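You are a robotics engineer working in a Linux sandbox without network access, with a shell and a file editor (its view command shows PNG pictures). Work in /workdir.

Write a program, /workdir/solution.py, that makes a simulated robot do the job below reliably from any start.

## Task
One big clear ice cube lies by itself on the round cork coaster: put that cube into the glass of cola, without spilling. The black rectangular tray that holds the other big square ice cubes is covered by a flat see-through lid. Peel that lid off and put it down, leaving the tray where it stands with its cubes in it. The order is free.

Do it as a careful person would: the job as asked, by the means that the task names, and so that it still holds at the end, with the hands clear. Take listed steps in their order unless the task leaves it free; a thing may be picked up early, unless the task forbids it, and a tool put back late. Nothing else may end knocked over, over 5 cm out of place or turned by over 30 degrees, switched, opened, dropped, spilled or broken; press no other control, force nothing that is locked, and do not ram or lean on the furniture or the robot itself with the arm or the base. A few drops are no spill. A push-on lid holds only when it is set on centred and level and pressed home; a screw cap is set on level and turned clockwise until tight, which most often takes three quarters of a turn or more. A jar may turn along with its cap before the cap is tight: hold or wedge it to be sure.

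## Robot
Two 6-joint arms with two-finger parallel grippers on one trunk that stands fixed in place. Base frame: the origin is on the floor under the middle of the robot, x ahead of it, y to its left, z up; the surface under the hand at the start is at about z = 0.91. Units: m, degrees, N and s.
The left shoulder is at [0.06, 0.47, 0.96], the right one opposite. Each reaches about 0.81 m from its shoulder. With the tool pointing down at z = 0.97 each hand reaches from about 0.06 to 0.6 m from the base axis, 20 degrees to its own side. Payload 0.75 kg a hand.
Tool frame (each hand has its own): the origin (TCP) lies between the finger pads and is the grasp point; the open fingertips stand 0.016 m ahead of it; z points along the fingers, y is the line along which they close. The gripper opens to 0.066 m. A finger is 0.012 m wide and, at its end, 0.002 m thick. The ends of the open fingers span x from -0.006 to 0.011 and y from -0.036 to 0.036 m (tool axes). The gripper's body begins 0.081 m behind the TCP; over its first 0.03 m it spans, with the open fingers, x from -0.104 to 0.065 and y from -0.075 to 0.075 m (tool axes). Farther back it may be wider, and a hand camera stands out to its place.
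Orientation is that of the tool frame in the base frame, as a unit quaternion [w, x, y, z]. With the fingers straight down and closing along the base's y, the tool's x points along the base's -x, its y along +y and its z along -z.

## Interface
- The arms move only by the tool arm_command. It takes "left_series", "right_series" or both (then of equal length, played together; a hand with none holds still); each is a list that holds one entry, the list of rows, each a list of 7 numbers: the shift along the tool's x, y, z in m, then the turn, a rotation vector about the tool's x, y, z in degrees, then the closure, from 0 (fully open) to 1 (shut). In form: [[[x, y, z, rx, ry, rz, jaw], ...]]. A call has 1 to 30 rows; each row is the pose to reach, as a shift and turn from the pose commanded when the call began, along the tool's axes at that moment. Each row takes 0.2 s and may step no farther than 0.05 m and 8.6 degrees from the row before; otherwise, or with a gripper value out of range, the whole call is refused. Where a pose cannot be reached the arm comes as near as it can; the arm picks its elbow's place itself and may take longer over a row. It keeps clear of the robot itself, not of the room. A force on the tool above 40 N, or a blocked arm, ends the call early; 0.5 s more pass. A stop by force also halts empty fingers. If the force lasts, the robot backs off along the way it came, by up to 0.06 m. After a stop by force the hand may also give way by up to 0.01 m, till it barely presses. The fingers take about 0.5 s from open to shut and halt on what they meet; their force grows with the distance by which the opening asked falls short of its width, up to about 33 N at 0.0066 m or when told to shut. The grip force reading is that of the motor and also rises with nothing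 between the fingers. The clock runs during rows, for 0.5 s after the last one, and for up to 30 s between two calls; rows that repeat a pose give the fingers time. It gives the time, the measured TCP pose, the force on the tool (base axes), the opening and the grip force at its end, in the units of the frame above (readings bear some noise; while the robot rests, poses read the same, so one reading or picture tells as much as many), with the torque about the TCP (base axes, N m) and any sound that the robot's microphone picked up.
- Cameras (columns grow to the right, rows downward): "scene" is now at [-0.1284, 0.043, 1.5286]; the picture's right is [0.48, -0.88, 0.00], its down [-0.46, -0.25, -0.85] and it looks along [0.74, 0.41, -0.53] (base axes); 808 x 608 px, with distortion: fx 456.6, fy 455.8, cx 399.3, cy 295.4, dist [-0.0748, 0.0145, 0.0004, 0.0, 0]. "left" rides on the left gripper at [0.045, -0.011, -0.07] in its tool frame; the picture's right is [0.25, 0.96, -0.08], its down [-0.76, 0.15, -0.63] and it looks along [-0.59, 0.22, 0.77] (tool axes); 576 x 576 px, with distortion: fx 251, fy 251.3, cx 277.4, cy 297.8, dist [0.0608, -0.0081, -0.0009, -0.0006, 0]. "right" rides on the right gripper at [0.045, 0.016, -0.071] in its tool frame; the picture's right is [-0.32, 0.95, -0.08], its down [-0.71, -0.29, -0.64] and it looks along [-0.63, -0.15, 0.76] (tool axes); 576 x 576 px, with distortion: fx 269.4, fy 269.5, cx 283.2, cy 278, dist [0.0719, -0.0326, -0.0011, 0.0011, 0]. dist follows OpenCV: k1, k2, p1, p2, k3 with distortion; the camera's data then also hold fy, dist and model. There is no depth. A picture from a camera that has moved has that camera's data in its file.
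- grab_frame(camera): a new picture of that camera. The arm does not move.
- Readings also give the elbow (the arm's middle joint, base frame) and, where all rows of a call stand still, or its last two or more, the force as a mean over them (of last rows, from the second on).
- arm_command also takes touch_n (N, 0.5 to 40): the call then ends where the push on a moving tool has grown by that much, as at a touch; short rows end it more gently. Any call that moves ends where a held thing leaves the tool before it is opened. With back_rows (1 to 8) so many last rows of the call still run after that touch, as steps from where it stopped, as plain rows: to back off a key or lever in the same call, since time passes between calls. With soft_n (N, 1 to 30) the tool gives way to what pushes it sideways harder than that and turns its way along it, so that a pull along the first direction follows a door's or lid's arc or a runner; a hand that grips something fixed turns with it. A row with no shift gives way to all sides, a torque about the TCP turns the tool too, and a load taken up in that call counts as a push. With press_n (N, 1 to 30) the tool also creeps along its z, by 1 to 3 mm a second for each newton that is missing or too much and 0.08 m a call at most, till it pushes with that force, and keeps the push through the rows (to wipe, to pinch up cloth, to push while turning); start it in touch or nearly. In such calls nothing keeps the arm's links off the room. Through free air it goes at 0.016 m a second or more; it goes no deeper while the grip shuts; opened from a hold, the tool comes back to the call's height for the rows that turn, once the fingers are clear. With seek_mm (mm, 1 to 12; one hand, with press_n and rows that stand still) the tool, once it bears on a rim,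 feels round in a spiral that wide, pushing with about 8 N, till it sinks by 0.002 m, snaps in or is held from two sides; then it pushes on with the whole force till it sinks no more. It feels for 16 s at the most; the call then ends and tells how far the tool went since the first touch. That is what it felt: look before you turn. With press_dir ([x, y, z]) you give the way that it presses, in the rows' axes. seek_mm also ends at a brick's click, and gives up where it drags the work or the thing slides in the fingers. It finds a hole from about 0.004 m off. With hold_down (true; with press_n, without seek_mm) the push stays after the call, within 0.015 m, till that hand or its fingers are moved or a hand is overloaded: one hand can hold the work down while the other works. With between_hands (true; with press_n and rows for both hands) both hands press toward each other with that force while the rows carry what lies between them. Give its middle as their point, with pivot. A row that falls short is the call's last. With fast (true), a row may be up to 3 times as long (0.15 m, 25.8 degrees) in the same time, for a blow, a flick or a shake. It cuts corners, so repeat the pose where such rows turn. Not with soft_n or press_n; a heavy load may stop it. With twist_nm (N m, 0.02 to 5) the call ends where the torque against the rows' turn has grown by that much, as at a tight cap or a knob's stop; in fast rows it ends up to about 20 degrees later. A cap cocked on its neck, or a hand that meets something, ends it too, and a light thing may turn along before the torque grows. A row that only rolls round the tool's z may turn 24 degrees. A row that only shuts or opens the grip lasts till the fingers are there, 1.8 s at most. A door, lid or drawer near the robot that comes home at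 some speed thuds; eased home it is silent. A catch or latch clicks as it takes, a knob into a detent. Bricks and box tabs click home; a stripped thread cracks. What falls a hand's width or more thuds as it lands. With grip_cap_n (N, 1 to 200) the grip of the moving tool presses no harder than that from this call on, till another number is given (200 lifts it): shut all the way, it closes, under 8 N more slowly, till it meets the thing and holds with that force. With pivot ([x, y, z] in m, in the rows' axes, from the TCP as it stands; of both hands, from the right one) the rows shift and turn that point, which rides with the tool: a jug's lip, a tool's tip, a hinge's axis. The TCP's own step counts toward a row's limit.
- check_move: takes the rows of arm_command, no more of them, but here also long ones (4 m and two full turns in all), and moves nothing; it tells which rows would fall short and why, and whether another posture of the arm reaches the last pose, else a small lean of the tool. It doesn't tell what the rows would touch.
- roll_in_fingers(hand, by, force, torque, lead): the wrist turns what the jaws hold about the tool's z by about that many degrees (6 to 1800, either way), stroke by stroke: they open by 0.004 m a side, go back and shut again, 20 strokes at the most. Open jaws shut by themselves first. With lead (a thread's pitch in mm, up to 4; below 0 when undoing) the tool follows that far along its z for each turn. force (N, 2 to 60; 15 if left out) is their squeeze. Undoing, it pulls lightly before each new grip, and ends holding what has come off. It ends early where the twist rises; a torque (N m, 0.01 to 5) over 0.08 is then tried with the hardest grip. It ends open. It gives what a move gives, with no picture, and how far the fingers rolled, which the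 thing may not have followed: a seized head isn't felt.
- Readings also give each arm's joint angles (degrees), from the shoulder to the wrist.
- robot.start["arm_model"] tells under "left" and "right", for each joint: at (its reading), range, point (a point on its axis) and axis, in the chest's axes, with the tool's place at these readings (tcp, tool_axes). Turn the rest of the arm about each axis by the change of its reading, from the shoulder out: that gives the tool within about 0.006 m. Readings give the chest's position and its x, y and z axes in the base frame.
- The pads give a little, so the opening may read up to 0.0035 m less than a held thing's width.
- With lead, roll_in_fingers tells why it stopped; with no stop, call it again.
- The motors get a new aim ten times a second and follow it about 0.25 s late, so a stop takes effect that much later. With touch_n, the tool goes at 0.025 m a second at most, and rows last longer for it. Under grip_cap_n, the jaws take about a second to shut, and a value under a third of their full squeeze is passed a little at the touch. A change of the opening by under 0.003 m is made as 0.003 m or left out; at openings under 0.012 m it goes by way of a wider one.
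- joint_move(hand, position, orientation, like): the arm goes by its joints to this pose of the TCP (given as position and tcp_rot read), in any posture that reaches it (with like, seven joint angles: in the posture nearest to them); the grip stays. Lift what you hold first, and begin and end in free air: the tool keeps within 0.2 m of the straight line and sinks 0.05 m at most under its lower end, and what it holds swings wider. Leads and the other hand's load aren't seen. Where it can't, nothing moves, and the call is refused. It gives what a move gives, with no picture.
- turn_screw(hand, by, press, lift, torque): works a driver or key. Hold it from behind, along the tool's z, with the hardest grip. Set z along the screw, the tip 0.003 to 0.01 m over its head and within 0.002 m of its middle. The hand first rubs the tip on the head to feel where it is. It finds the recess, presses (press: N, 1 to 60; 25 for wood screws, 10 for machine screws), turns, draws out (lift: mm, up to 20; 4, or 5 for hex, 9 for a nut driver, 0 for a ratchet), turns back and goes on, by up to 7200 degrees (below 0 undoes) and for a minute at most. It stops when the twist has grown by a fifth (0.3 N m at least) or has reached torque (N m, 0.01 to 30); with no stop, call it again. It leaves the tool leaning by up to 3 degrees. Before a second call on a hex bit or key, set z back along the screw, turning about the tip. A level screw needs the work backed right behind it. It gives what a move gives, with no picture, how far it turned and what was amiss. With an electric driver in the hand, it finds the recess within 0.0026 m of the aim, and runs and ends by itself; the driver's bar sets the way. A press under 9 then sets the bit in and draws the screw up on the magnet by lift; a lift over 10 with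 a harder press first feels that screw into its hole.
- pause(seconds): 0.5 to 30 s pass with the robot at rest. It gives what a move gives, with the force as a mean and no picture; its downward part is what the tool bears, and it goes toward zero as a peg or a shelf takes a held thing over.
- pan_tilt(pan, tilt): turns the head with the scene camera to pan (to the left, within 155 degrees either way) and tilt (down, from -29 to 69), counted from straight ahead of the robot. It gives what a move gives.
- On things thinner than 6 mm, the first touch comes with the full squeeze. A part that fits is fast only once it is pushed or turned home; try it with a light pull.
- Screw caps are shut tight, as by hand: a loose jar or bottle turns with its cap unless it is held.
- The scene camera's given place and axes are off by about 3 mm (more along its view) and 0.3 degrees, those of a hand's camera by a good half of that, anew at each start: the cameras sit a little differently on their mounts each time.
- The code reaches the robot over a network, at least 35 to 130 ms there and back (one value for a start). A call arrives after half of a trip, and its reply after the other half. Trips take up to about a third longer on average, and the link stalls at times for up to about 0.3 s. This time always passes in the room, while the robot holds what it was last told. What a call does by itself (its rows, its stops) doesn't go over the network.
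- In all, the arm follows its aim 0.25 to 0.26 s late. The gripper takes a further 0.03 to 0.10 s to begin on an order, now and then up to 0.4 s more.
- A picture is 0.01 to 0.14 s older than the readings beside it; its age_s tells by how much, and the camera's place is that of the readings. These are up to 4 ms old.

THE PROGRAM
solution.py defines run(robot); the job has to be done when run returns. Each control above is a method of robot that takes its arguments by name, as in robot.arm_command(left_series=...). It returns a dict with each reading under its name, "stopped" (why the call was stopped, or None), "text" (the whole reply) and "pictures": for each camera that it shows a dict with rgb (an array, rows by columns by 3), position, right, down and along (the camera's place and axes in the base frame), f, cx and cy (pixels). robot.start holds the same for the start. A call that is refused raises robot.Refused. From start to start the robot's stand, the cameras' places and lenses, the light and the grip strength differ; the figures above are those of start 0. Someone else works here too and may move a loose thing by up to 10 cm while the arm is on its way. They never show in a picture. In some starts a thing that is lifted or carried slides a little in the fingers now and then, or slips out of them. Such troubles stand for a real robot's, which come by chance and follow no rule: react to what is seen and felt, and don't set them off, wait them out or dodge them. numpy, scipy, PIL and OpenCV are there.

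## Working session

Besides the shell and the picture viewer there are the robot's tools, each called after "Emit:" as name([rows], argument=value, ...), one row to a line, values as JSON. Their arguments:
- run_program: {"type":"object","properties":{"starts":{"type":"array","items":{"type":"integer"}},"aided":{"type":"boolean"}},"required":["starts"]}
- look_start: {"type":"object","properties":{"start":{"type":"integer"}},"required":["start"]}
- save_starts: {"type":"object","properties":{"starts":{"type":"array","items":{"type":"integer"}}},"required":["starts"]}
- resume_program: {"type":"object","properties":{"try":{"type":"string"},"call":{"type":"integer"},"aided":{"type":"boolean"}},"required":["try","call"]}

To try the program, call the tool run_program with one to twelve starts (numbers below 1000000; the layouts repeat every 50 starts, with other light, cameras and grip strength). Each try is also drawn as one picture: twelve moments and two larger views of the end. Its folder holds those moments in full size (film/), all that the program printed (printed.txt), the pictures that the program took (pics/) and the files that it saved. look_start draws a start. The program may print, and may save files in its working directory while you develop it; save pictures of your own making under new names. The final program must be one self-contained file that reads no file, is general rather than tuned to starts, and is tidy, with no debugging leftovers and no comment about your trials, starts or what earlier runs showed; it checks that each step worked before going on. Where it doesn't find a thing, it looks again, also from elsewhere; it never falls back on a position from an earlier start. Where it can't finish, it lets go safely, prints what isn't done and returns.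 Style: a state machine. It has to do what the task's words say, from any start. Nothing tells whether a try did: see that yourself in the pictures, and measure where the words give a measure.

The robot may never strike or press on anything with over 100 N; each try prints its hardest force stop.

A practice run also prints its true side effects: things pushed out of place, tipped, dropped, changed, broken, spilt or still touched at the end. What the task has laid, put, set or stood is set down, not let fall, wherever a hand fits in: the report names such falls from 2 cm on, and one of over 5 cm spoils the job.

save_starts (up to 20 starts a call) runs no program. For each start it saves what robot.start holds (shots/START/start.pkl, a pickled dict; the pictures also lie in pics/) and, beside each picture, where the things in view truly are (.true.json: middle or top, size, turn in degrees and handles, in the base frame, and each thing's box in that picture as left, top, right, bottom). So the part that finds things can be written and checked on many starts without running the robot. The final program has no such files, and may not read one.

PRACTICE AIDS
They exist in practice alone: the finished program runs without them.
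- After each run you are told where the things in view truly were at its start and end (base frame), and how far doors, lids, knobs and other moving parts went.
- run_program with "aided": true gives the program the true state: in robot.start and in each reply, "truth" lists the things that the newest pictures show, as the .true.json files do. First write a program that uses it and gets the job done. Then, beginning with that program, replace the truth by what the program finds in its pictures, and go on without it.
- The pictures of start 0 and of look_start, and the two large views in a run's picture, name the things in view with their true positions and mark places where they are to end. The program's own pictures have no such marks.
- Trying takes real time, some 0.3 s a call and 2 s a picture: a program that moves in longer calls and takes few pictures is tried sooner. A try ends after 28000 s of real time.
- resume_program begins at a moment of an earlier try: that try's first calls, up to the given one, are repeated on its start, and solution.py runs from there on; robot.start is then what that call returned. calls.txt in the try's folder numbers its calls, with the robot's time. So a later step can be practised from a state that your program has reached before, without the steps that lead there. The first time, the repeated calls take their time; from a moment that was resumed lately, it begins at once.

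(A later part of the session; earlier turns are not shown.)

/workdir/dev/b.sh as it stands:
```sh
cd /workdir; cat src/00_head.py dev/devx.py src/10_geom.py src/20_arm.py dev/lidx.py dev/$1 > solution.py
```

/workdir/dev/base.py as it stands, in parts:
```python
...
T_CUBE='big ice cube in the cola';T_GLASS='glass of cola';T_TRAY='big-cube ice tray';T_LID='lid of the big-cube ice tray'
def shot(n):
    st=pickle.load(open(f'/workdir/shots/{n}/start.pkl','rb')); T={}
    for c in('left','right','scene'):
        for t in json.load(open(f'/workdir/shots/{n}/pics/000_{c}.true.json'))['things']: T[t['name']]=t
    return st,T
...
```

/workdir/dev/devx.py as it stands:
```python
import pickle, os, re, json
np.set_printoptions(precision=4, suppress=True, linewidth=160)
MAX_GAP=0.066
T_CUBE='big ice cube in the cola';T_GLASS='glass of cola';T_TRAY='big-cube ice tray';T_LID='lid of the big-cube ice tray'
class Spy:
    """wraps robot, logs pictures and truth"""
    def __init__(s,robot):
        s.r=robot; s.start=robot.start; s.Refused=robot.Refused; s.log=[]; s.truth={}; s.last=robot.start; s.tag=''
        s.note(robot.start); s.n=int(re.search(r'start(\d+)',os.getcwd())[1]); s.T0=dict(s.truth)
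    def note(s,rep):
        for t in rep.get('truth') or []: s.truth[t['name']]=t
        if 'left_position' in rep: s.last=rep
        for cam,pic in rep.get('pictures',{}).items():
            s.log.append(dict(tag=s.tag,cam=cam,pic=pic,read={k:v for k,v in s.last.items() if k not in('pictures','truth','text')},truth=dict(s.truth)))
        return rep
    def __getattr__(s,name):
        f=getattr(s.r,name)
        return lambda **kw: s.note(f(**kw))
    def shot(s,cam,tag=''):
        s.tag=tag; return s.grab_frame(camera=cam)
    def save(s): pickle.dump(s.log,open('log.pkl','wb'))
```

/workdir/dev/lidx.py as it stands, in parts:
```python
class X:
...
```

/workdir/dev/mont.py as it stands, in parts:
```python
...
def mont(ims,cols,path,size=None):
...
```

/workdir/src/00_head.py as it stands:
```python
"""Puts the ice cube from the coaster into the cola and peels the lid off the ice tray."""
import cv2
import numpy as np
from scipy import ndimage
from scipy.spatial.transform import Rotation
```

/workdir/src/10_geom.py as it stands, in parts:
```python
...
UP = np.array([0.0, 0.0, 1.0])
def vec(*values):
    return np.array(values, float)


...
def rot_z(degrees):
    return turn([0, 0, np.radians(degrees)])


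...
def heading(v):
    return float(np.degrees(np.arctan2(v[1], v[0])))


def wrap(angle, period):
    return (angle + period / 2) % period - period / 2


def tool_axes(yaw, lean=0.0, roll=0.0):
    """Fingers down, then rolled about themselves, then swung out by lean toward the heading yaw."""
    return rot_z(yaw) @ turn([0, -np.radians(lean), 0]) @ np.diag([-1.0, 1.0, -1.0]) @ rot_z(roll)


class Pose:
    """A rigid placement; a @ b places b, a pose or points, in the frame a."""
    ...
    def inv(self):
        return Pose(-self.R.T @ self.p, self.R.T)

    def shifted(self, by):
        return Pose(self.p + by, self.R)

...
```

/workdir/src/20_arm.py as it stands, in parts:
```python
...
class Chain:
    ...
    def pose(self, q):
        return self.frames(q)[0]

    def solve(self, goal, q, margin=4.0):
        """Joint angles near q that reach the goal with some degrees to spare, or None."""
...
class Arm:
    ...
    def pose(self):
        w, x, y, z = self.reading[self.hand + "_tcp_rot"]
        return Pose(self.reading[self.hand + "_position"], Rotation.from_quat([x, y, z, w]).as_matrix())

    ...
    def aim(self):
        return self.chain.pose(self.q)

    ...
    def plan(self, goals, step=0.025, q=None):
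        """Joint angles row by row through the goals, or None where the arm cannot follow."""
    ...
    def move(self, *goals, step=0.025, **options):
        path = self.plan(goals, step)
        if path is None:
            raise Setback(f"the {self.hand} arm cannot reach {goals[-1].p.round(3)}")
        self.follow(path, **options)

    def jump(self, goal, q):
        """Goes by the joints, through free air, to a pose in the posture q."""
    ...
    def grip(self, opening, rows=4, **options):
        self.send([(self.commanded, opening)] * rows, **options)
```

```bash
cd /workdir && cat > dev/e19.py <<'E'
def ik(ch,goal):
    h=heading(goal.p-ch.shoulder)
    for q4,q6 in((0,0),(40,0),(-40,0)):
        q=ch.solve(goal,np.radians([-h,35,60,q4,50,q6]))
        if q is not None and abs(q[3])<1.7 and q[2]>.2: return q
def run(robot):
    s=X(robot); a=s.a; T=s.T; f=lambda v:' '.join(f'{x:.0f}' for x in np.ravel(v))
    def say(t):
        c=T[T_CUBE]; g=T[T_GLASS]
        print(f"{t:8s} t{a.reading['time']:.0f} g{a.gap*1000:.1f} cube in tool {f(a.pose.inv()@c['centre']*1000)} y{wrap(c['yaw']-heading(a.pose.R[:,1]),90):.0f} t{c['tilt']} | cube-glass {f((vec(*c['centre'])-g['centre'])*1000)} foot {1000*(c['foot_top_z'][0]-g['foot_top_z'][0]):.0f} glass {f((vec(*g['centre'])-s.r.T0[T_GLASS]['centre'])*1000)} t{g['tilt']} F {f(a.reading['left_ft_force'])}",file=open('say.txt','a'))
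    try:
        c=vec(*T[T_CUBE]['centre']); h=heading(c-a.chain.shoulder)
        for L in range(0,70,5):
            R=tool_axes(h,L)
            if ik(a.chain,Pose(c+[0,0,.06],R)) is not None: break
        at=lambda d: Pose(c-R[:,2]*d,R)
        a.jump(None,ik(a.chain,at(.16))); say(f'L{L}')
        for d in(.14,.09,.06):
            a.move(at(d)); s.r.shot('left','cube')
        a.move(at(.019),step=.008); say('at'); s.r.shot('left','at')
        a.grip(0,rows=5); say('shut'); s.r.shot('left','shut')
        a.move(at(.03).shifted(UP*.03),step=.008); say('lift'); s.r.shot('left','lift')
        g=vec(*T[T_GLASS]['centre'])+[0,0,.046]; h=heading(g-a.chain.shoulder)
        for L2 in range(0,70,5):
            R2=tool_axes(h,L2)
            if ik(a.chain,Pose(g+[0,0,.08],R2)) is not None: break
        over=lambda z: Pose(g+UP*z-R2[:,2]*.019,R2)
        up=at(.12); up.p[2]=g[2]+.08
        a.move(up,over(.06)); say(f'over L{L2}'); s.r.shot('left','over'); s.r.shot('scene','over')
        for z in(.04,.02,.01,0,-.01,-.02,-.03,-.04,-.05):
            a.move(over(z),step=.004); say(f'z{z}')
            if z in(.04,0,-.05): s.r.shot('left','down')
        s.r.shot('scene','in')
        a.grip(.048,rows=5); say('open')
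        a.move(over(.06),step=.006); say('out'); a.grip(.066); s.r.shot('left','out');  s.r.shot('scene','out')
    except Setback as e: say(str(e)[:70])
    finally: s.r.save()
E
sh dev/b.sh e19.py; cat dev/mont.py dev/crop.py
```

```text
import sys,pickle,cv2,numpy as np
def mont(ims,cols,path,size=None):
    ims=[cv2.resize(i,size,interpolation=cv2.INTER_AREA if i.shape[1]>size[0] else cv2.INTER_CUBIC) if size else i for i in ims]
    h=max(i.shape[0] for i in ims);w=max(i.shape[1] for i in ims)
    rows=(len(ims)+cols-1)//cols
    W=np.zeros((rows*h,cols*w,3),np.uint8)
    for k,i in enumerate(ims):
        if i.ndim==2:i=np.dstack([i]*3)
        W[k//cols*h:k//cols*h+i.shape[0],k%cols*w:k%cols*w+i.shape[1]]=i
    cv2.imwrite(path,W[...,::-1])
def lab(im,t):
    im=np.ascontiguousarray(im).copy(); cv2.putText(im,str(t),(5,18),0,0.6,(255,255,0),2); return im
if __name__=='__main__':
    L=pickle.load(open(sys.argv[1]+'/log.pkl','rb'))
    cam=sys.argv[2]; cols=int(sys.argv[3])
    sz=int(sys.argv[4]) if len(sys.argv)>4 else None
    mont([lab(e['pic']['rgb'],f"{i} {e['tag']}") for i,e in enumerate(L) if e['cam']==cam],cols,'/workdir/pics/z.png',(sz,sz) if sz else None)
import sys,pickle,cv2,numpy as np
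from mont import *
L=pickle.load(open(sys.argv[1]+'/log.pkl','rb'))
x,y,w,sz,cols=map(int,sys.argv[2:7])
idx=[int(i) for i in sys.argv[7].split(',')] if len(sys.argv)>7 else range(len(L))
mont([lab(cv2.resize((255*((L[i]['pic']['rgb'][y:y+w,x:x+w] if L[i]['cam']!='scene' else L[i]['pic']['rgb'][150:550,220:620])/255)**.7).astype(np.uint8),(sz,sz),interpolation=cv2.INTER_CUBIC),f"{i} {L[i]['tag']}") for i in idx],cols,'/workdir/pics/z.png')
```

Emit:
run_program(starts=[0,2,5,6], aided=true)

```text
start 0: the program crashed; ended at 1 s after 1 calls; force stops 0; side effects: none; picture: runs/023_start0/film.png
truly, at the start (base frame, m): big ice cube in the cola middle [0.426, 0.105, 0.937], turned -68.0 degrees; glass of cola middle [0.463, 0.526, 0.956], turned -66.0 degrees; big-cube ice tray middle [0.514, 0.311, 0.936], turned 7.0 degrees; lid of the big-cube ice tray middle [0.514, 0.311, 0.961], turned 7.0 degrees; coaster middle [0.426, 0.105, 0.913], turned -68.0 degrees; kitchen scale tare button middle [0.66, -0.563, 0.929], slid to -0.0 (shut 0.0, open 0.002)
truly, at the end (base frame, m): big ice cube in the cola middle [0.426, 0.105, 0.937], turned -68.0 degrees; glass of cola middle [0.463, 0.526, 0.956], turned -66.0 degrees; big-cube ice tray middle [0.514, 0.311, 0.936], turned 7.0 degrees; lid of the big-cube ice tray middle [0.514, 0.311, 0.961], turned 7.0 degrees; coaster middle [0.426, 0.105, 0.913], turned -68.0 degrees; kitchen scale tare button middle [0.66, -0.563, 0.929], slid to -0.0 (shut 0.0, open 0.002)
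truly, parts that move: kitchen scale tare button slides from 0 (shut) to 2 (open) mm: -0 at the start, -0 to -0 on the way, -0 at the end
Traceback (most recent call last):
  File "solution.py", line 318, in run
    a.jump(None,ik(a.chain,at(.16))); say(f'L{L}')
    ~~~~~~^^^^^^^^^^^^^^^^^^^^^^^^^^
  File "solution.py", line 249, in jump
    commanded = self.chain.pose(q + self.lead(q, 0))
                                    ~~~~~~~~~^^^^^^
  File "solution.py", line 184, in lead
    points = self.chain.frames(q)[1]
             ~~~~~~~~~~~~~~~~~^^^
  File "solution.py", line 122, in frames
    for axis, point, angle in zip(self.axes, self.points, q - self.rest):
                                                          ~~^~~~~~~~~~~
TypeError: unsupported operand type(s) for -: 'NoneType' and 'float'

start 2: the program ran to its end; ended at 51 s after 35 calls; force stops 0; side effects: none; picture: runs/023_start2/film.png
truly, at the start (base frame, m): big ice cube in the cola middle [0.468, -0.108, 0.932], turned -96.0 degrees; glass of cola middle [0.51, 0.31, 0.952], turned -91.0 degrees; big-cube ice tray middle [0.573, 0.093, 0.931], turned 0.0 degrees; lid of the big-cube ice tray middle [0.573, 0.093, 0.956], turned 0.0 degrees; lid of the spare ice tray middle [0.664, -0.427, 0.956], turned -86.0 degrees; spare ice tray middle [0.664, -0.427, 0.931], turned -86.0 degrees; coaster middle [0.468, -0.108, 0.909], turned -96.0 degrees
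truly, at the end (base frame, m): big ice cube in the cola middle [0.625, -0.19, 0.926], turned -85.0 degrees; glass of cola middle [0.509, 0.312, 0.952], turned -94.0 degrees; big-cube ice tray middle [0.573, 0.093, 0.931], turned 0.0 degrees; lid of the big-cube ice tray middle [0.573, 0.093, 0.956], turned 0.0 degrees; left unit drawer middle [0.539, 0.415, 0.775], slid to 0.0 (shut 0.0, open 0.475); lid of the spare ice tray middle [0.664, -0.427, 0.956], turned -86.0 degrees; spare ice tray middle [0.664, -0.427, 0.931], turned -86.0 degrees
truly, parts that move: top drawer unit drawer slides from 0 (shut) to 475 (open) mm: 0 at the start, 0 to 0 on the way, 0 at the end; second drawer unit drawer slides from 0 (shut) to 475 (open) mm: 0 at the start, 0 to 0 on the way, 0 at the end; left unit drawer slides from 0 (shut) to 475 (open) mm: 0 at the start, 0 to 0 on the way, 0 at the end

start 5: the program ran to its end; ended at 52 s after 35 calls; force stops 0; side effects: cola glass was pushed out of place; cola glass is still touched; picture: runs/023_start5/film.png
truly, at the start (base frame, m): big ice cube in the cola middle [0.394, -0.071, 0.929], turned -92.0 degrees; glass of cola middle [0.429, 0.327, 0.949], turned -77.0 degrees; big-cube ice tray middle [0.497, 0.13, 0.928], turned 2.0 degrees; lid of the big-cube ice tray middle [0.497, 0.13, 0.953], turned 2.0 degrees; lid of the spare ice tray middle [0.604, -0.387, 0.953], turned -84.0 degrees; spare ice tray middle [0.604, -0.387, 0.928], turned -84.0 degrees; coaster middle [0.394, -0.071, 0.906], turned -92.0 degrees
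truly, at the end (base frame, m): big ice cube in the cola middle [0.516, -0.259, 0.923], turned 1.0 degrees; glass of cola middle [0.431, 0.329, 1.058], turned -76.0 degrees; big-cube ice tray middle [0.497, 0.13, 0.928], turned 2.0 degrees; lid of the big-cube ice tray middle [0.497, 0.13, 0.953], turned 2.0 degrees; left unit drawer middle [0.453, 0.451, 0.772], slid to 0.0 (shut 0.0, open 0.475); lid of the spare ice tray middle [0.604, -0.387, 0.953], turned -84.0 degrees; spare ice tray middle [0.604, -0.387, 0.928], turned -84.0 degrees; coaster middle [0.394, -0.071, 0.906], turned -92.0 degrees
truly, parts that move: top drawer unit drawer slides from 0 (shut) to 475 (open) mm: 0 at the start, 0 to 0 on the way, 0 at the end; second drawer unit drawer slides from 0 (shut) to 475 (open) mm: 0 at the start, 0 to 0 on the way, 0 at the end; left unit drawer slides from 0 (shut) to 475 (open) mm: 0 at the start, 0 to 0 on the way, 0 at the end

start 6: the program crashed; ended at 1 s after 1 calls; force stops 0; side effects: none; picture: runs/023_start6/film.png
truly, at the start (base frame, m): big ice cube in the cola middle [0.458, 0.067, 0.943], turned -116.0 degrees; glass of cola middle [0.574, 0.495, 0.962], turned -104.0 degrees; big-cube ice tray middle [0.606, 0.257, 0.942], turned -7.0 degrees; kitchen scale tare button middle [0.547, -0.628, 0.935], slid to -0.0 (shut 0.0, open 0.002); lid of the big-cube ice tray middle [0.606, 0.257, 0.967], turned -7.0 degrees; right unit drawer middle [0.488, -0.477, 0.786], slid to 0.0 (shut 0.0, open 0.475); coaster middle [0.458, 0.067, 0.919], turned -116.0 degrees; kitchen scale middle [0.639, -0.583, 0.925], turned -97.0 degrees; lid of the spare ice tray middle [0.635, -0.27, 0.967], turned -93.0 degrees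; spare ice tray middle [0.635, -0.27, 0.942], turned -93.0 degrees
truly, at the end (base frame, m): big ice cube in the cola middle [0.458, 0.067, 0.943], turned -116.0 degrees; glass of cola middle [0.574, 0.495, 0.962], turned -104.0 degrees; big-cube ice tray middle [0.606, 0.257, 0.942], turned -7.0 degrees; kitchen scale tare button middle [0.547, -0.628, 0.935], slid to -0.0 (shut 0.0, open 0.002); lid of the big-cube ice tray middle [0.606, 0.257, 0.967], turned -7.0 degrees; right unit drawer middle [0.488, -0.477, 0.786], slid to 0.0 (shut 0.0, open 0.475); coaster middle [0.458, 0.067, 0.919], turned -116.0 degrees; kitchen scale middle [0.639, -0.583, 0.925], turned -97.0 degrees; lid of the spare ice tray middle [0.635, -0.27, 0.967], turned -93.0 degrees; spare ice tray middle [0.635, -0.27, 0.942], turned -93.0 degrees
truly, parts that move: kitchen scale tare button slides from 0 (shut) to 2 (open) mm: -0 at the start, -0 to -0 on the way, -0 at the end; right unit drawer slides from 0 (shut) to 475 (open) mm: 0 at the start, 0 to 0 on the way, 0 at the end
Traceback (most recent call last):
  File "solution.py", line 318, in run
    a.jump(None,ik(a.chain,at(.16))); say(f'L{L}')
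    ~~~~~~^^^^^^^^^^^^^^^^^^^^^^^^^^
  File "solution.py", line 249, in jump
    commanded = self.chain.pose(q + self.lead(q, 0))
                                    ~~~~~~~~~^^^^^^
  File "solution.py", line 184, in lead
    points = self.chain.frames(q)[1]
             ~~~~~~~~~~~~~~~~~^^^
  File "solution.py", line 122, in frames
    for axis, point, angle in zip(self.axes, self.points, q - self.rest):
                                                          ~~^~~~~~~~~~~
TypeError: unsupported operand type(s) for -: 'NoneType' and 'float'
```

```bash
cd /workdir && cat runs/023_start2/say.txt runs/023_start5/say.txt; cd dev; python3 mont.py ../runs/023_start5 left 4 400
```

```text
L45      t3 g65.9 cube in tool 12 -2 171 y-41 t0 | cube-glass -42 -418 -20 foot 6 glass 0 0 0 t0 F 1 -1 6
at       t10 g65.9 cube in tool -2 3 18 y-41 t0 | cube-glass -42 -418 -20 foot 6 glass 0 0 0 t0 F -19 25 -3
shut     t12 g0.0 cube in tool -109 84 133 y-30 t0 | cube-glass 115 -500 -26 foot 0 glass 0 0 0 t0 F -15 20 -2
lift     t14 g0.0 cube in tool -88 84 165 y-30 t0 | cube-glass 115 -500 -26 foot 0 glass 0 0 0 t0 F -2 2 -9
over L0  t20 g0.0 cube in tool -276 -431 153 y25 t0 | cube-glass 115 -500 -26 foot 0 glass 0 0 0 t0 F -25 7 -13
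z0.04    t22 g0.0 cube in tool -275 -434 132 y25 t0 | cube-glass 115 -500 -26 foot 0 glass 0 0 0 t0 F 27 -10 11
z0.02    t24 g0.0 cube in tool -276 -434 112 y25 t0 | cube-glass 115 -500 -26 foot 0 glass 0 0 0 t0 F 26 -10 9
z0.01    t25 g0.0 cube in tool -276 -434 102 y25 t0 | cube-glass 115 -500 -26 foot 0 glass 0 0 0 t0 F 24 -9 7
z0       t27 g0.0 cube in tool -275 -434 96 y25 t0 | cube-glass 115 -500 -26 foot 0 glass 0 0 0 t0 F 24 -8 7
z-0.01   t29 g0.0 cube in tool -276 -434 84 y25 t0 | cube-glass 115 -500 -26 foot 0 glass 0 0 0 t0 F 23 -8 5
z-0.02   t30 g0.0 cube in tool -276 -434 76 y25 t0 | cube-glass 115 -500 -26 foot 0 glass 0 0 0 t0 F 17 -6 6
z-0.03   t32 g0.0 cube in tool -275 -434 66 y25 t0 | cube-glass 115 -500 -26 foot 0 glass 0 0 0 t0 F 6 -2 7
z-0.04   t34 g0.0 cube in tool -275 -434 54 y25 t0 | cube-glass 115 -500 -26 foot 0 glass 0 0 0 t0 F 4 -2 8
z-0.05   t35 g0.0 cube in tool -276 -434 44 y25 t0 | cube-glass 115 -500 -26 foot 0 glass 0 0 0 t0 F 4 -2 6
open     t43 g18.5 cube in tool -276 -433 45 y25 t0 | cube-glass 115 -501 -26 foot 0 glass 0 1 0 t0 F -8 3 -3
out      t48 g47.7 cube in tool -276 -434 152 y25 t0 | cube-glass 116 -502 -26 foot 0 glass -1 2 0 t0 F -25 8 -14
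L25      t2 g65.9 cube in tool -0 -2 170 y-34 t0 | cube-glass -35 -398 -20 foot 5 glass 0 0 0 t0 F -12 19 -8
at       t9 g65.9 cube in tool -0 2 18 y-33 t0 | cube-glass -35 -398 -20 foot 5 glass 0 0 0 t0 F -11 20 -2
shut     t11 g0.0 cube in tool -199 7 119 y-30 t0 | cube-glass 87 -586 -26 foot 0 glass 0 0 0 t0 F -13 19 -3
lift     t13 g0.0 cube in tool -187 7 160 y-31 t0 | cube-glass 87 -586 -26 foot 0 glass 0 0 0 t0 F -0 1 -7
over L0  t18 g0.0 cube in tool -296 -515 149 y22 t0 | cube-glass 87 -586 -26 foot 0 glass 0 0 0 t0 F 2 -3 -4
z0.04    t20 g0.0 cube in tool -294 -516 132 y22 t0 | cube-glass 87 -586 -26 foot 0 glass 0 0 0 t0 F 17 -7 6
z0.02    t23 g0.0 cube in tool -293 -516 111 y22 t0 | cube-glass 87 -586 -26 foot 0 glass 0 0 0 t0 F 10 -4 6
z0.01    t24 g0.0 cube in tool -294 -516 99 y22 t0 | cube-glass 87 -586 -26 foot 0 glass 0 0 0 t0 F 1 -1 6
z0       t26 g0.0 cube in tool -294 -516 90 y22 t0 | cube-glass 87 -586 -26 foot 0 glass 0 0 0 t0 F 2 0 6
z-0.01   t28 g0.0 cube in tool -294 -516 80 y22 t0 | cube-glass 87 -586 -26 foot 0 glass 0 0 0 t0 F 2 -1 7
z-0.02   t29 g0.0 cube in tool -293 -516 70 y22 t0 | cube-glass 87 -586 -26 foot 0 glass 0 0 0 t0 F 2 -0 6
z-0.03   t31 g0.0 cube in tool -294 -516 60 y22 t0 | cube-glass 87 -586 -26 foot 0 glass 0 0 0 t0 F 3 -1 7
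z-0.04   t32 g0.0 cube in tool -294 -516 49 y22 t0 | cube-glass 87 -586 -26 foot 0 glass 0 0 0 t0 F 2 -1 6
z-0.05   t34 g0.0 cube in tool -293 -516 40 y22 t0 | cube-glass 87 -586 -26 foot 0 glass 0 0 0 t0 F 2 -1 6
open     t40 g14.0 cube in tool -293 -516 39 y22 t0 | cube-glass 84 -587 -28 foot 1 glass 3 1 2 t3 F -4 2 4
out      t45 g14.4 cube in tool -295 -517 143 y22 t0 | cube-glass 85 -588 -135 foot -106 glass 2 2 109 t3 F -15 6 -13
```

View /workdir/pics/z.png

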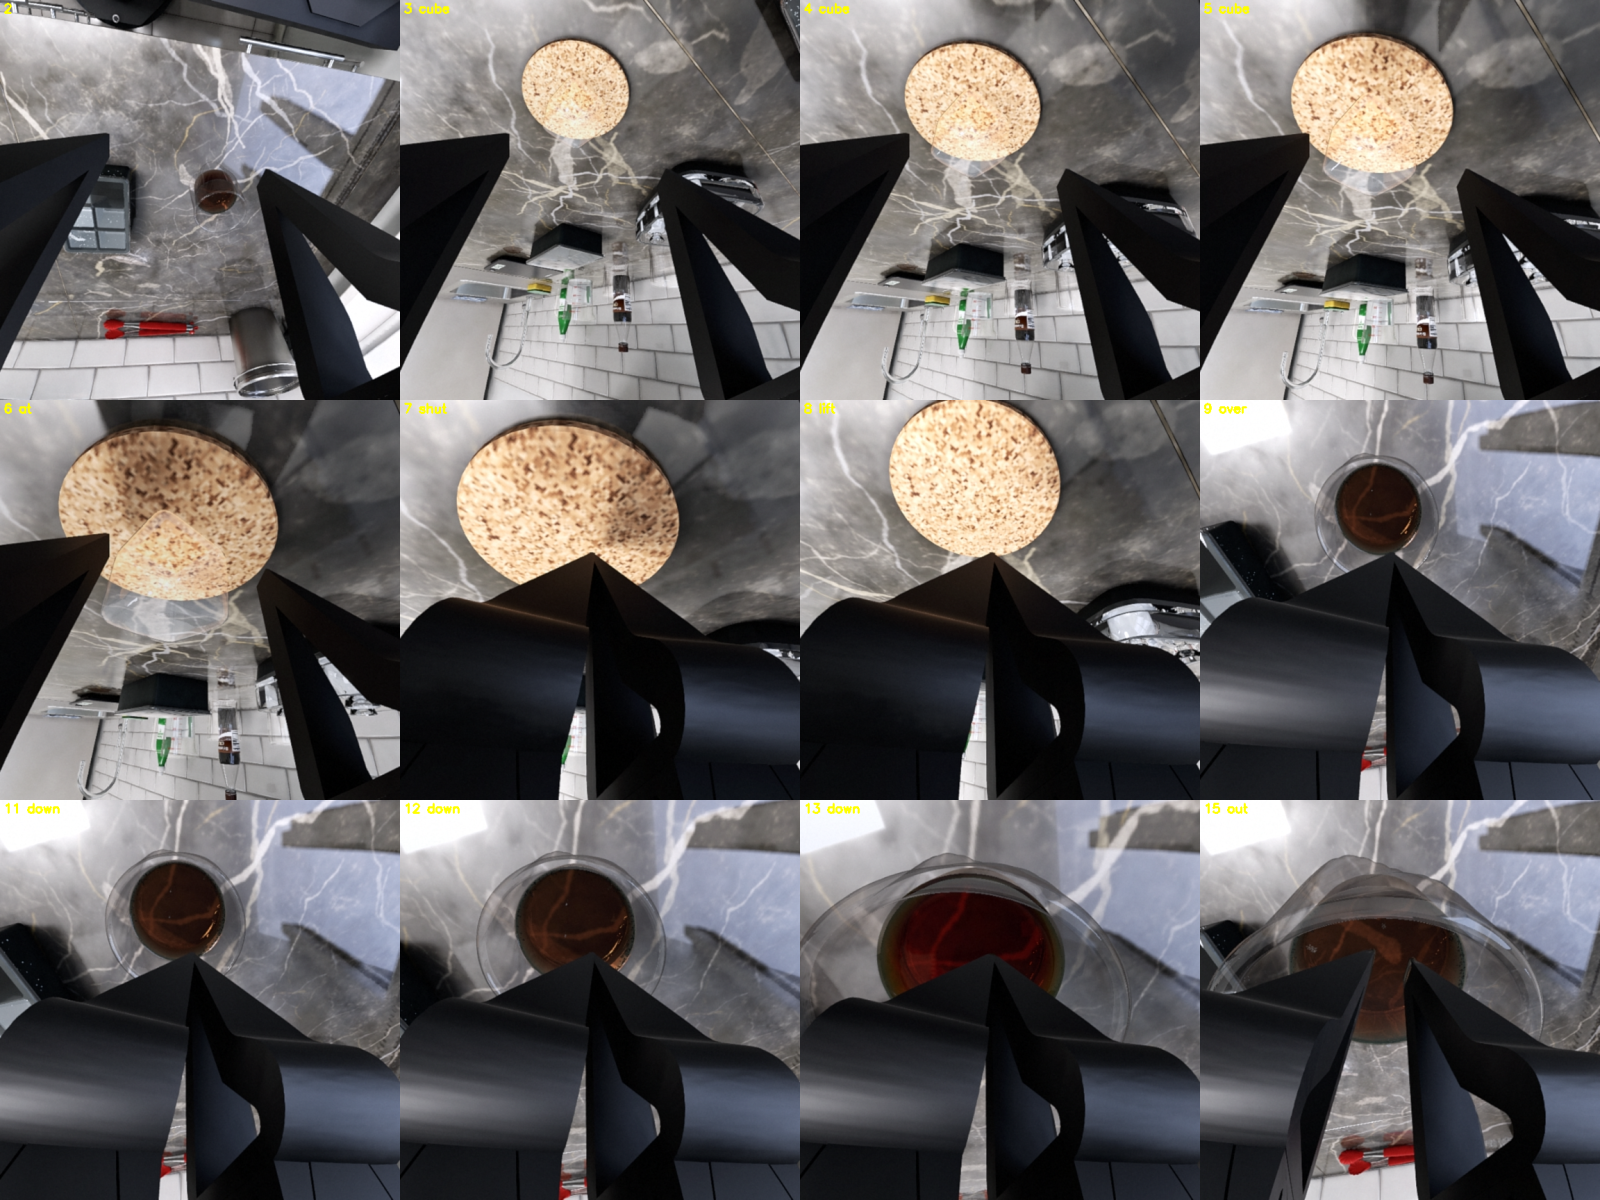

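```bash
cd /workdir/dev; cat > t10.py <<'E'
from mont import *
ims=[]
for r in('023_start5','023_start2'):
    L=pickle.load(open(f'../runs/{r}/log.pkl','rb'))
    for i in(4,5,6):
        x,y,w=(130,40,260) if i<6 else (90,50,320)
        ims.append(cv2.resize(L[i]['pic']['rgb'][y:y+w,x:x+w],(560,560),interpolation=cv2.INTER_CUBIC))
mont(ims,3,'/workdir/pics/z.png')
E
python3 t10.py
```

```text
(no output)
```

View /workdir/pics/z.png

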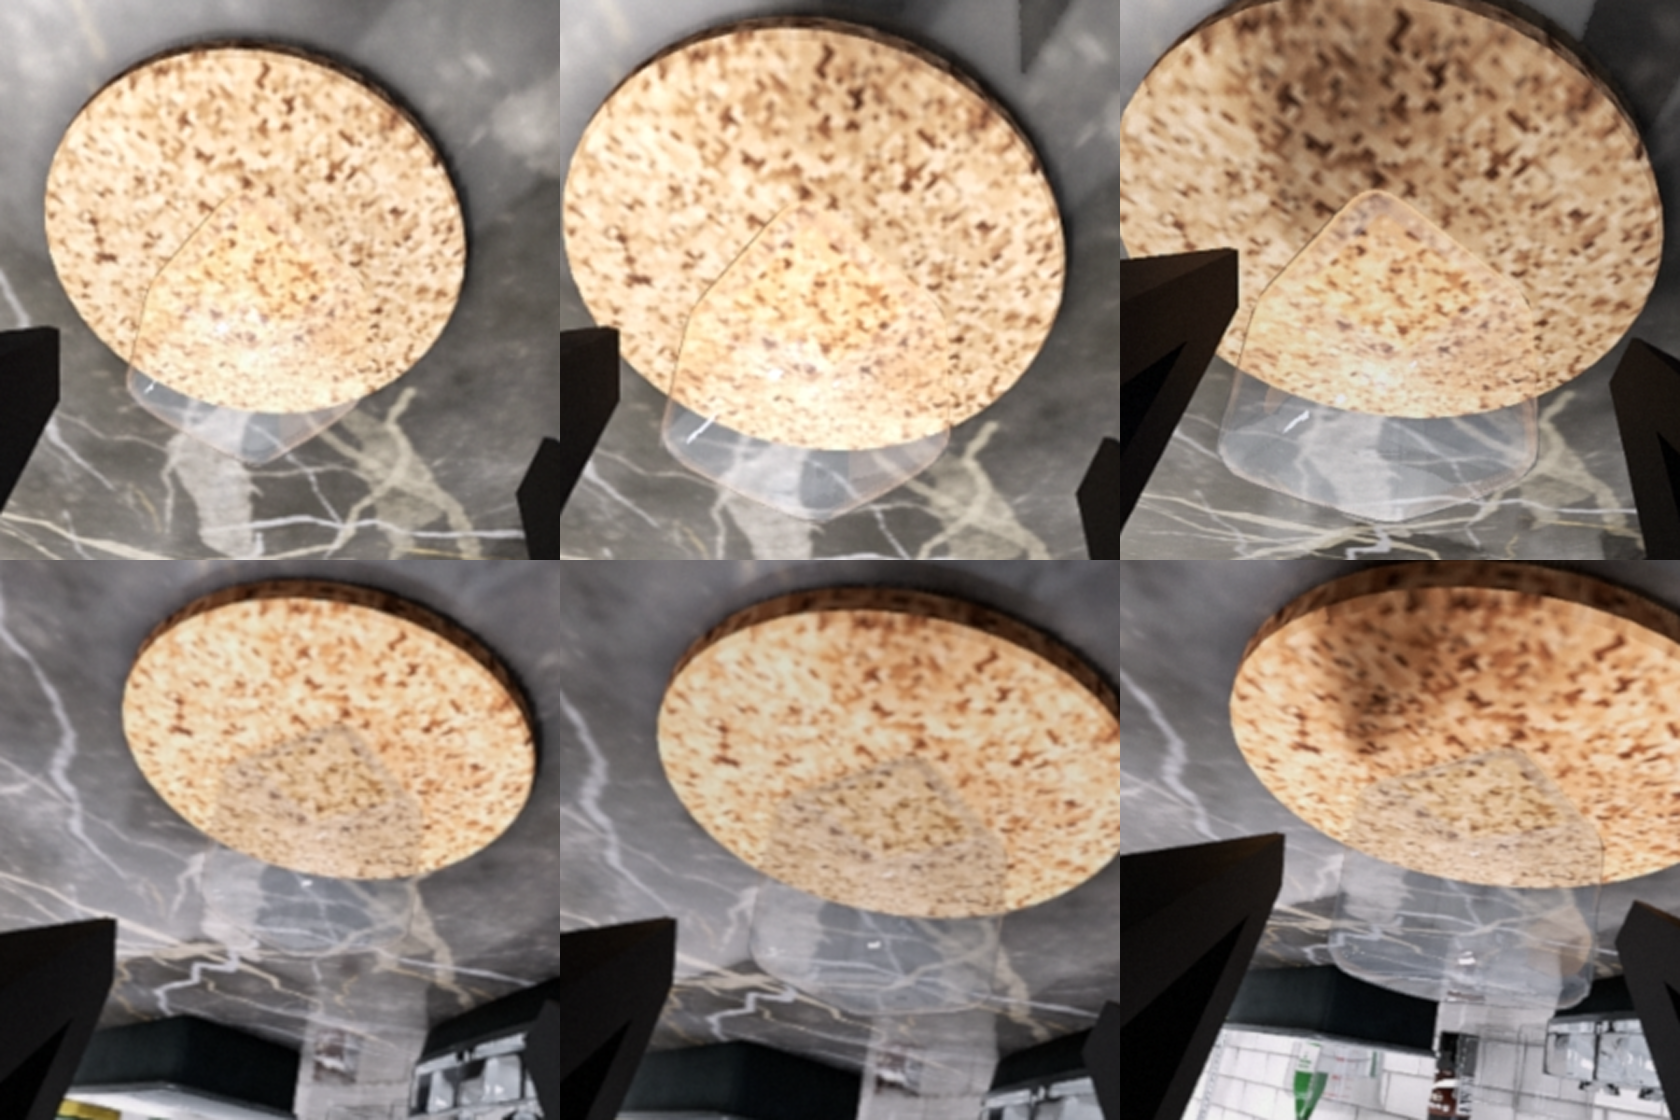

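```bash
cd /workdir && cat > dev/e20.py <<'E'
def ik(ch,goal):
    h=heading(goal.p-ch.shoulder)
    for q4,q5,q6 in((0,50,0),(40,50,0),(-40,50,0),(0,30,90),(0,30,-90),(50,30,60),(-50,30,-60),(50,30,-140),(-50,30,140)):
        q=ch.solve(goal,np.radians([-h,35,60,q4,q5,q6]))
        if q is not None and abs(q[3])<1.9 and q[2]>.2: return q
def run(robot):
    s=X(robot); a=s.a; T=s.T; rng=np.random.default_rng(s.r.n)
    def go(p,**kw):
        if a.plan([p]) is not None: a.move(p,step=.04,**kw)
        else:
            q=ik(a.chain,p)
            if q is None: print('skip'); return False
            print('jump'); a.jump(None,q); a.move(p,**kw)
        return True
    J=lambda k=.005: rng.normal(0,k,3)*[1,1,.5]
    try:
        c=vec(*T[T_CUBE]['centre']); h=heading(c-a.chain.shoulder); d=wrap(T[T_CUBE]['yaw']-h,90)
        for yaw,ds in((h,(.13,.07)),(h+d,(.06,))):
            for L in range(10,61,5):
                R=tool_axes(yaw,L)
                if ik(a.chain,Pose(c+[0,0,.05],R)) is not None: break
            for k in ds:
                if go(Pose(c-R[:,2]*k+J()+UP*.012*(L>30),R)): s.r.shot('left','cube')
        a.move(a.aim.shifted(UP*.08-R[:,2]*.06))
        t=s.F.p-s.r.start['pictures']['scene']['position']
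        s.r.pan_tilt(pan=heading(t),tilt=42.)
        g=vec(*T[T_GLASS]['centre'])+[0,0,.046]; h=heading(g-a.chain.shoulder); R=tool_axes(h,max(10,L-15))
        for z in(.09,.045):
            if go(Pose(g+UP*z-R[:,2]*.015+J(),R),opening=.04): s.r.shot('left','glass')
        a.move(a.aim.shifted(UP*.08))
        for x,z,l,y in((-.10,.14,45,0),(-.12,.06,55,0),(-.115,.02,55,0),(-.11,-.012,55,0)):
            if go(s.at(x,z,l,.066).shifted(J(.003)),opening=.066): s.r.shot('left','tray')
        a.grip(.03); s.r.shot('left','tray')
        go(s.at(-.13,.15,50,.03))
        go(Pose(a.chain.shoulder+rot_z(h+50)@[.3,0,.22],tool_axes(h+50,15))); s.r.shot('scene','park')
    except Setback as e: print(e)
    finally: s.r.save()
E
sh dev/b.sh e20.py
```

```text
(no output)
```

Emit:
run_program(starts=[0,2,4], aided=true)

```text
start 0: the program ran to its end; ended at 40 s after 29 calls; force stops 0; side effects: none; picture: runs/024_start0/film.png
truly, at the start (base frame, m): big ice cube in the cola middle [0.426, 0.105, 0.937], turned -68.0 degrees; glass of cola middle [0.463, 0.526, 0.956], turned -66.0 degrees; big-cube ice tray middle [0.514, 0.311, 0.936], turned 7.0 degrees; lid of the big-cube ice tray middle [0.514, 0.311, 0.961], turned 7.0 degrees; coaster middle [0.426, 0.105, 0.913], turned -68.0 degrees; kitchen scale tare button middle [0.66, -0.563, 0.929], slid to -0.0 (shut 0.0, open 0.002)
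truly, at the end (base frame, m): big ice cube in the cola middle [0.426, 0.105, 0.937], turned -68.0 degrees; glass of cola middle [0.463, 0.526, 0.956], turned -66.0 degrees; big-cube ice tray middle [0.514, 0.311, 0.936], turned 7.0 degrees; window handle middle [0.427, 0.923, 1.427], turned to 0.0 degrees (shut 0.0, open 90.0); kitchen scale tare button middle [0.66, -0.563, 0.929], slid to -0.0 (shut 0.0, open 0.002)
truly, parts that move: kitchen scale tare button slides from 0 (shut) to 2 (open) mm: -0 at the start, -0 to -0 on the way, -0 at the end; top drawer unit drawer slides from 0 (shut) to 475 (open) mm: 0 at the start, 0 to 0 on the way, 0 at the end; second drawer unit drawer slides from 0 (shut) to 475 (open) mm: 0 at the start, 0 to 0 on the way, 0 at the end; left unit drawer slides from 0 (shut) to 475 (open) mm: 0 at the start, 0 to 0 on the way, 0 at the end; window handle turns from 0 (shut) to 90 (open) degrees: 0 at the start, 0 to 0 on the way, 0 at the end

start 2: the program ran to its end; ended at 43 s after 28 calls; force stops 0; side effects: none; picture: runs/024_start2/film.png
truly, at the start (base frame, m): big ice cube in the cola middle [0.468, -0.108, 0.932], turned -96.0 degrees; glass of cola middle [0.51, 0.31, 0.952], turned -91.0 degrees; big-cube ice tray middle [0.573, 0.093, 0.931], turned 0.0 degrees; lid of the big-cube ice tray middle [0.573, 0.093, 0.956], turned 0.0 degrees; lid of the spare ice tray middle [0.664, -0.427, 0.956], turned -86.0 degrees; spare ice tray middle [0.664, -0.427, 0.931], turned -86.0 degrees; coaster middle [0.468, -0.108, 0.909], turned -96.0 degrees
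truly, at the end (base frame, m): big ice cube in the cola middle [0.468, -0.108, 0.932], turned -96.0 degrees; glass of cola middle [0.51, 0.31, 0.952], turned -91.0 degrees; big-cube ice tray middle [0.573, 0.093, 0.931], turned 0.0 degrees; window handle middle [0.555, 0.711, 1.422], turned to 0.0 degrees (shut 0.0, open 90.0); lid of the spare ice tray middle [0.664, -0.427, 0.956], turned -86.0 degrees; spare ice tray middle [0.664, -0.427, 0.931], turned -86.0 degrees
truly, parts that move: top drawer unit drawer slides from 0 (shut) to 475 (open) mm: 0 at the start, 0 to 0 on the way, 0 at the end; second drawer unit drawer slides from 0 (shut) to 475 (open) mm: 0 at the start, 0 to 0 on the way, 0 at the end; left unit drawer slides from 0 (shut) to 475 (open) mm: 0 at the start, 0 to 0 on the way, 0 at the end; window handle turns from 0 (shut) to 90 (open) degrees: 0 at the start, 0 to 0 on the way, 0 at the end

start 4: the program ran to its end; ended at 42 s after 29 calls; force stops 0; side effects: none; picture: runs/024_start4/film.png
truly, at the start (base frame, m): big ice cube in the cola middle [0.392, 0.182, 0.927], turned -90.0 degrees; glass of cola middle [0.458, 0.618, 0.947], turned -82.0 degrees; big-cube ice tray middle [0.508, 0.388, 0.926], turned 3.0 degrees; lid of the big-cube ice tray middle [0.508, 0.388, 0.951], turned 3.0 degrees; coaster middle [0.392, 0.182, 0.904], turned -90.0 degrees; kitchen scale tare button middle [0.591, -0.494, 0.92], slid to -0.0 (shut 0.0, open 0.002); kitchen scale middle [0.674, -0.435, 0.91], turned -87.0 degrees
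truly, at the end (base frame, m): big ice cube in the cola middle [0.392, 0.182, 0.927], turned -90.0 degrees; glass of cola middle [0.458, 0.618, 0.947], turned -82.0 degrees; big-cube ice tray middle [0.508, 0.388, 0.926], turned 3.0 degrees; kitchen scale tare button middle [0.591, -0.494, 0.92], slid to -0.0 (shut 0.0, open 0.002); kitchen scale middle [0.674, -0.435, 0.91], turned -87.0 degrees
truly, parts that move: kitchen scale tare button slides from 0 (shut) to 2 (open) mm: -0 at the start, -0 to -0 on the way, -0 at the end; top drawer unit drawer slides from 0 (shut) to 475 (open) mm: 0 at the start, 0 to 0 on the way, 0 at the end; second drawer unit drawer slides from 0 (shut) to 475 (open) mm: 0 at the start, 0 to 0 on the way, 0 at the end; left unit drawer slides from 0 (shut) to 475 (open) mm: 0 at the start, 0 to 0 on the way, 0 at the end
```

```bash
cd /workdir/dev; cat ../runs/024_start*/printed.txt; python3 mont.py ../runs/024_start2 left 4 440
```

```text
(no output)
```

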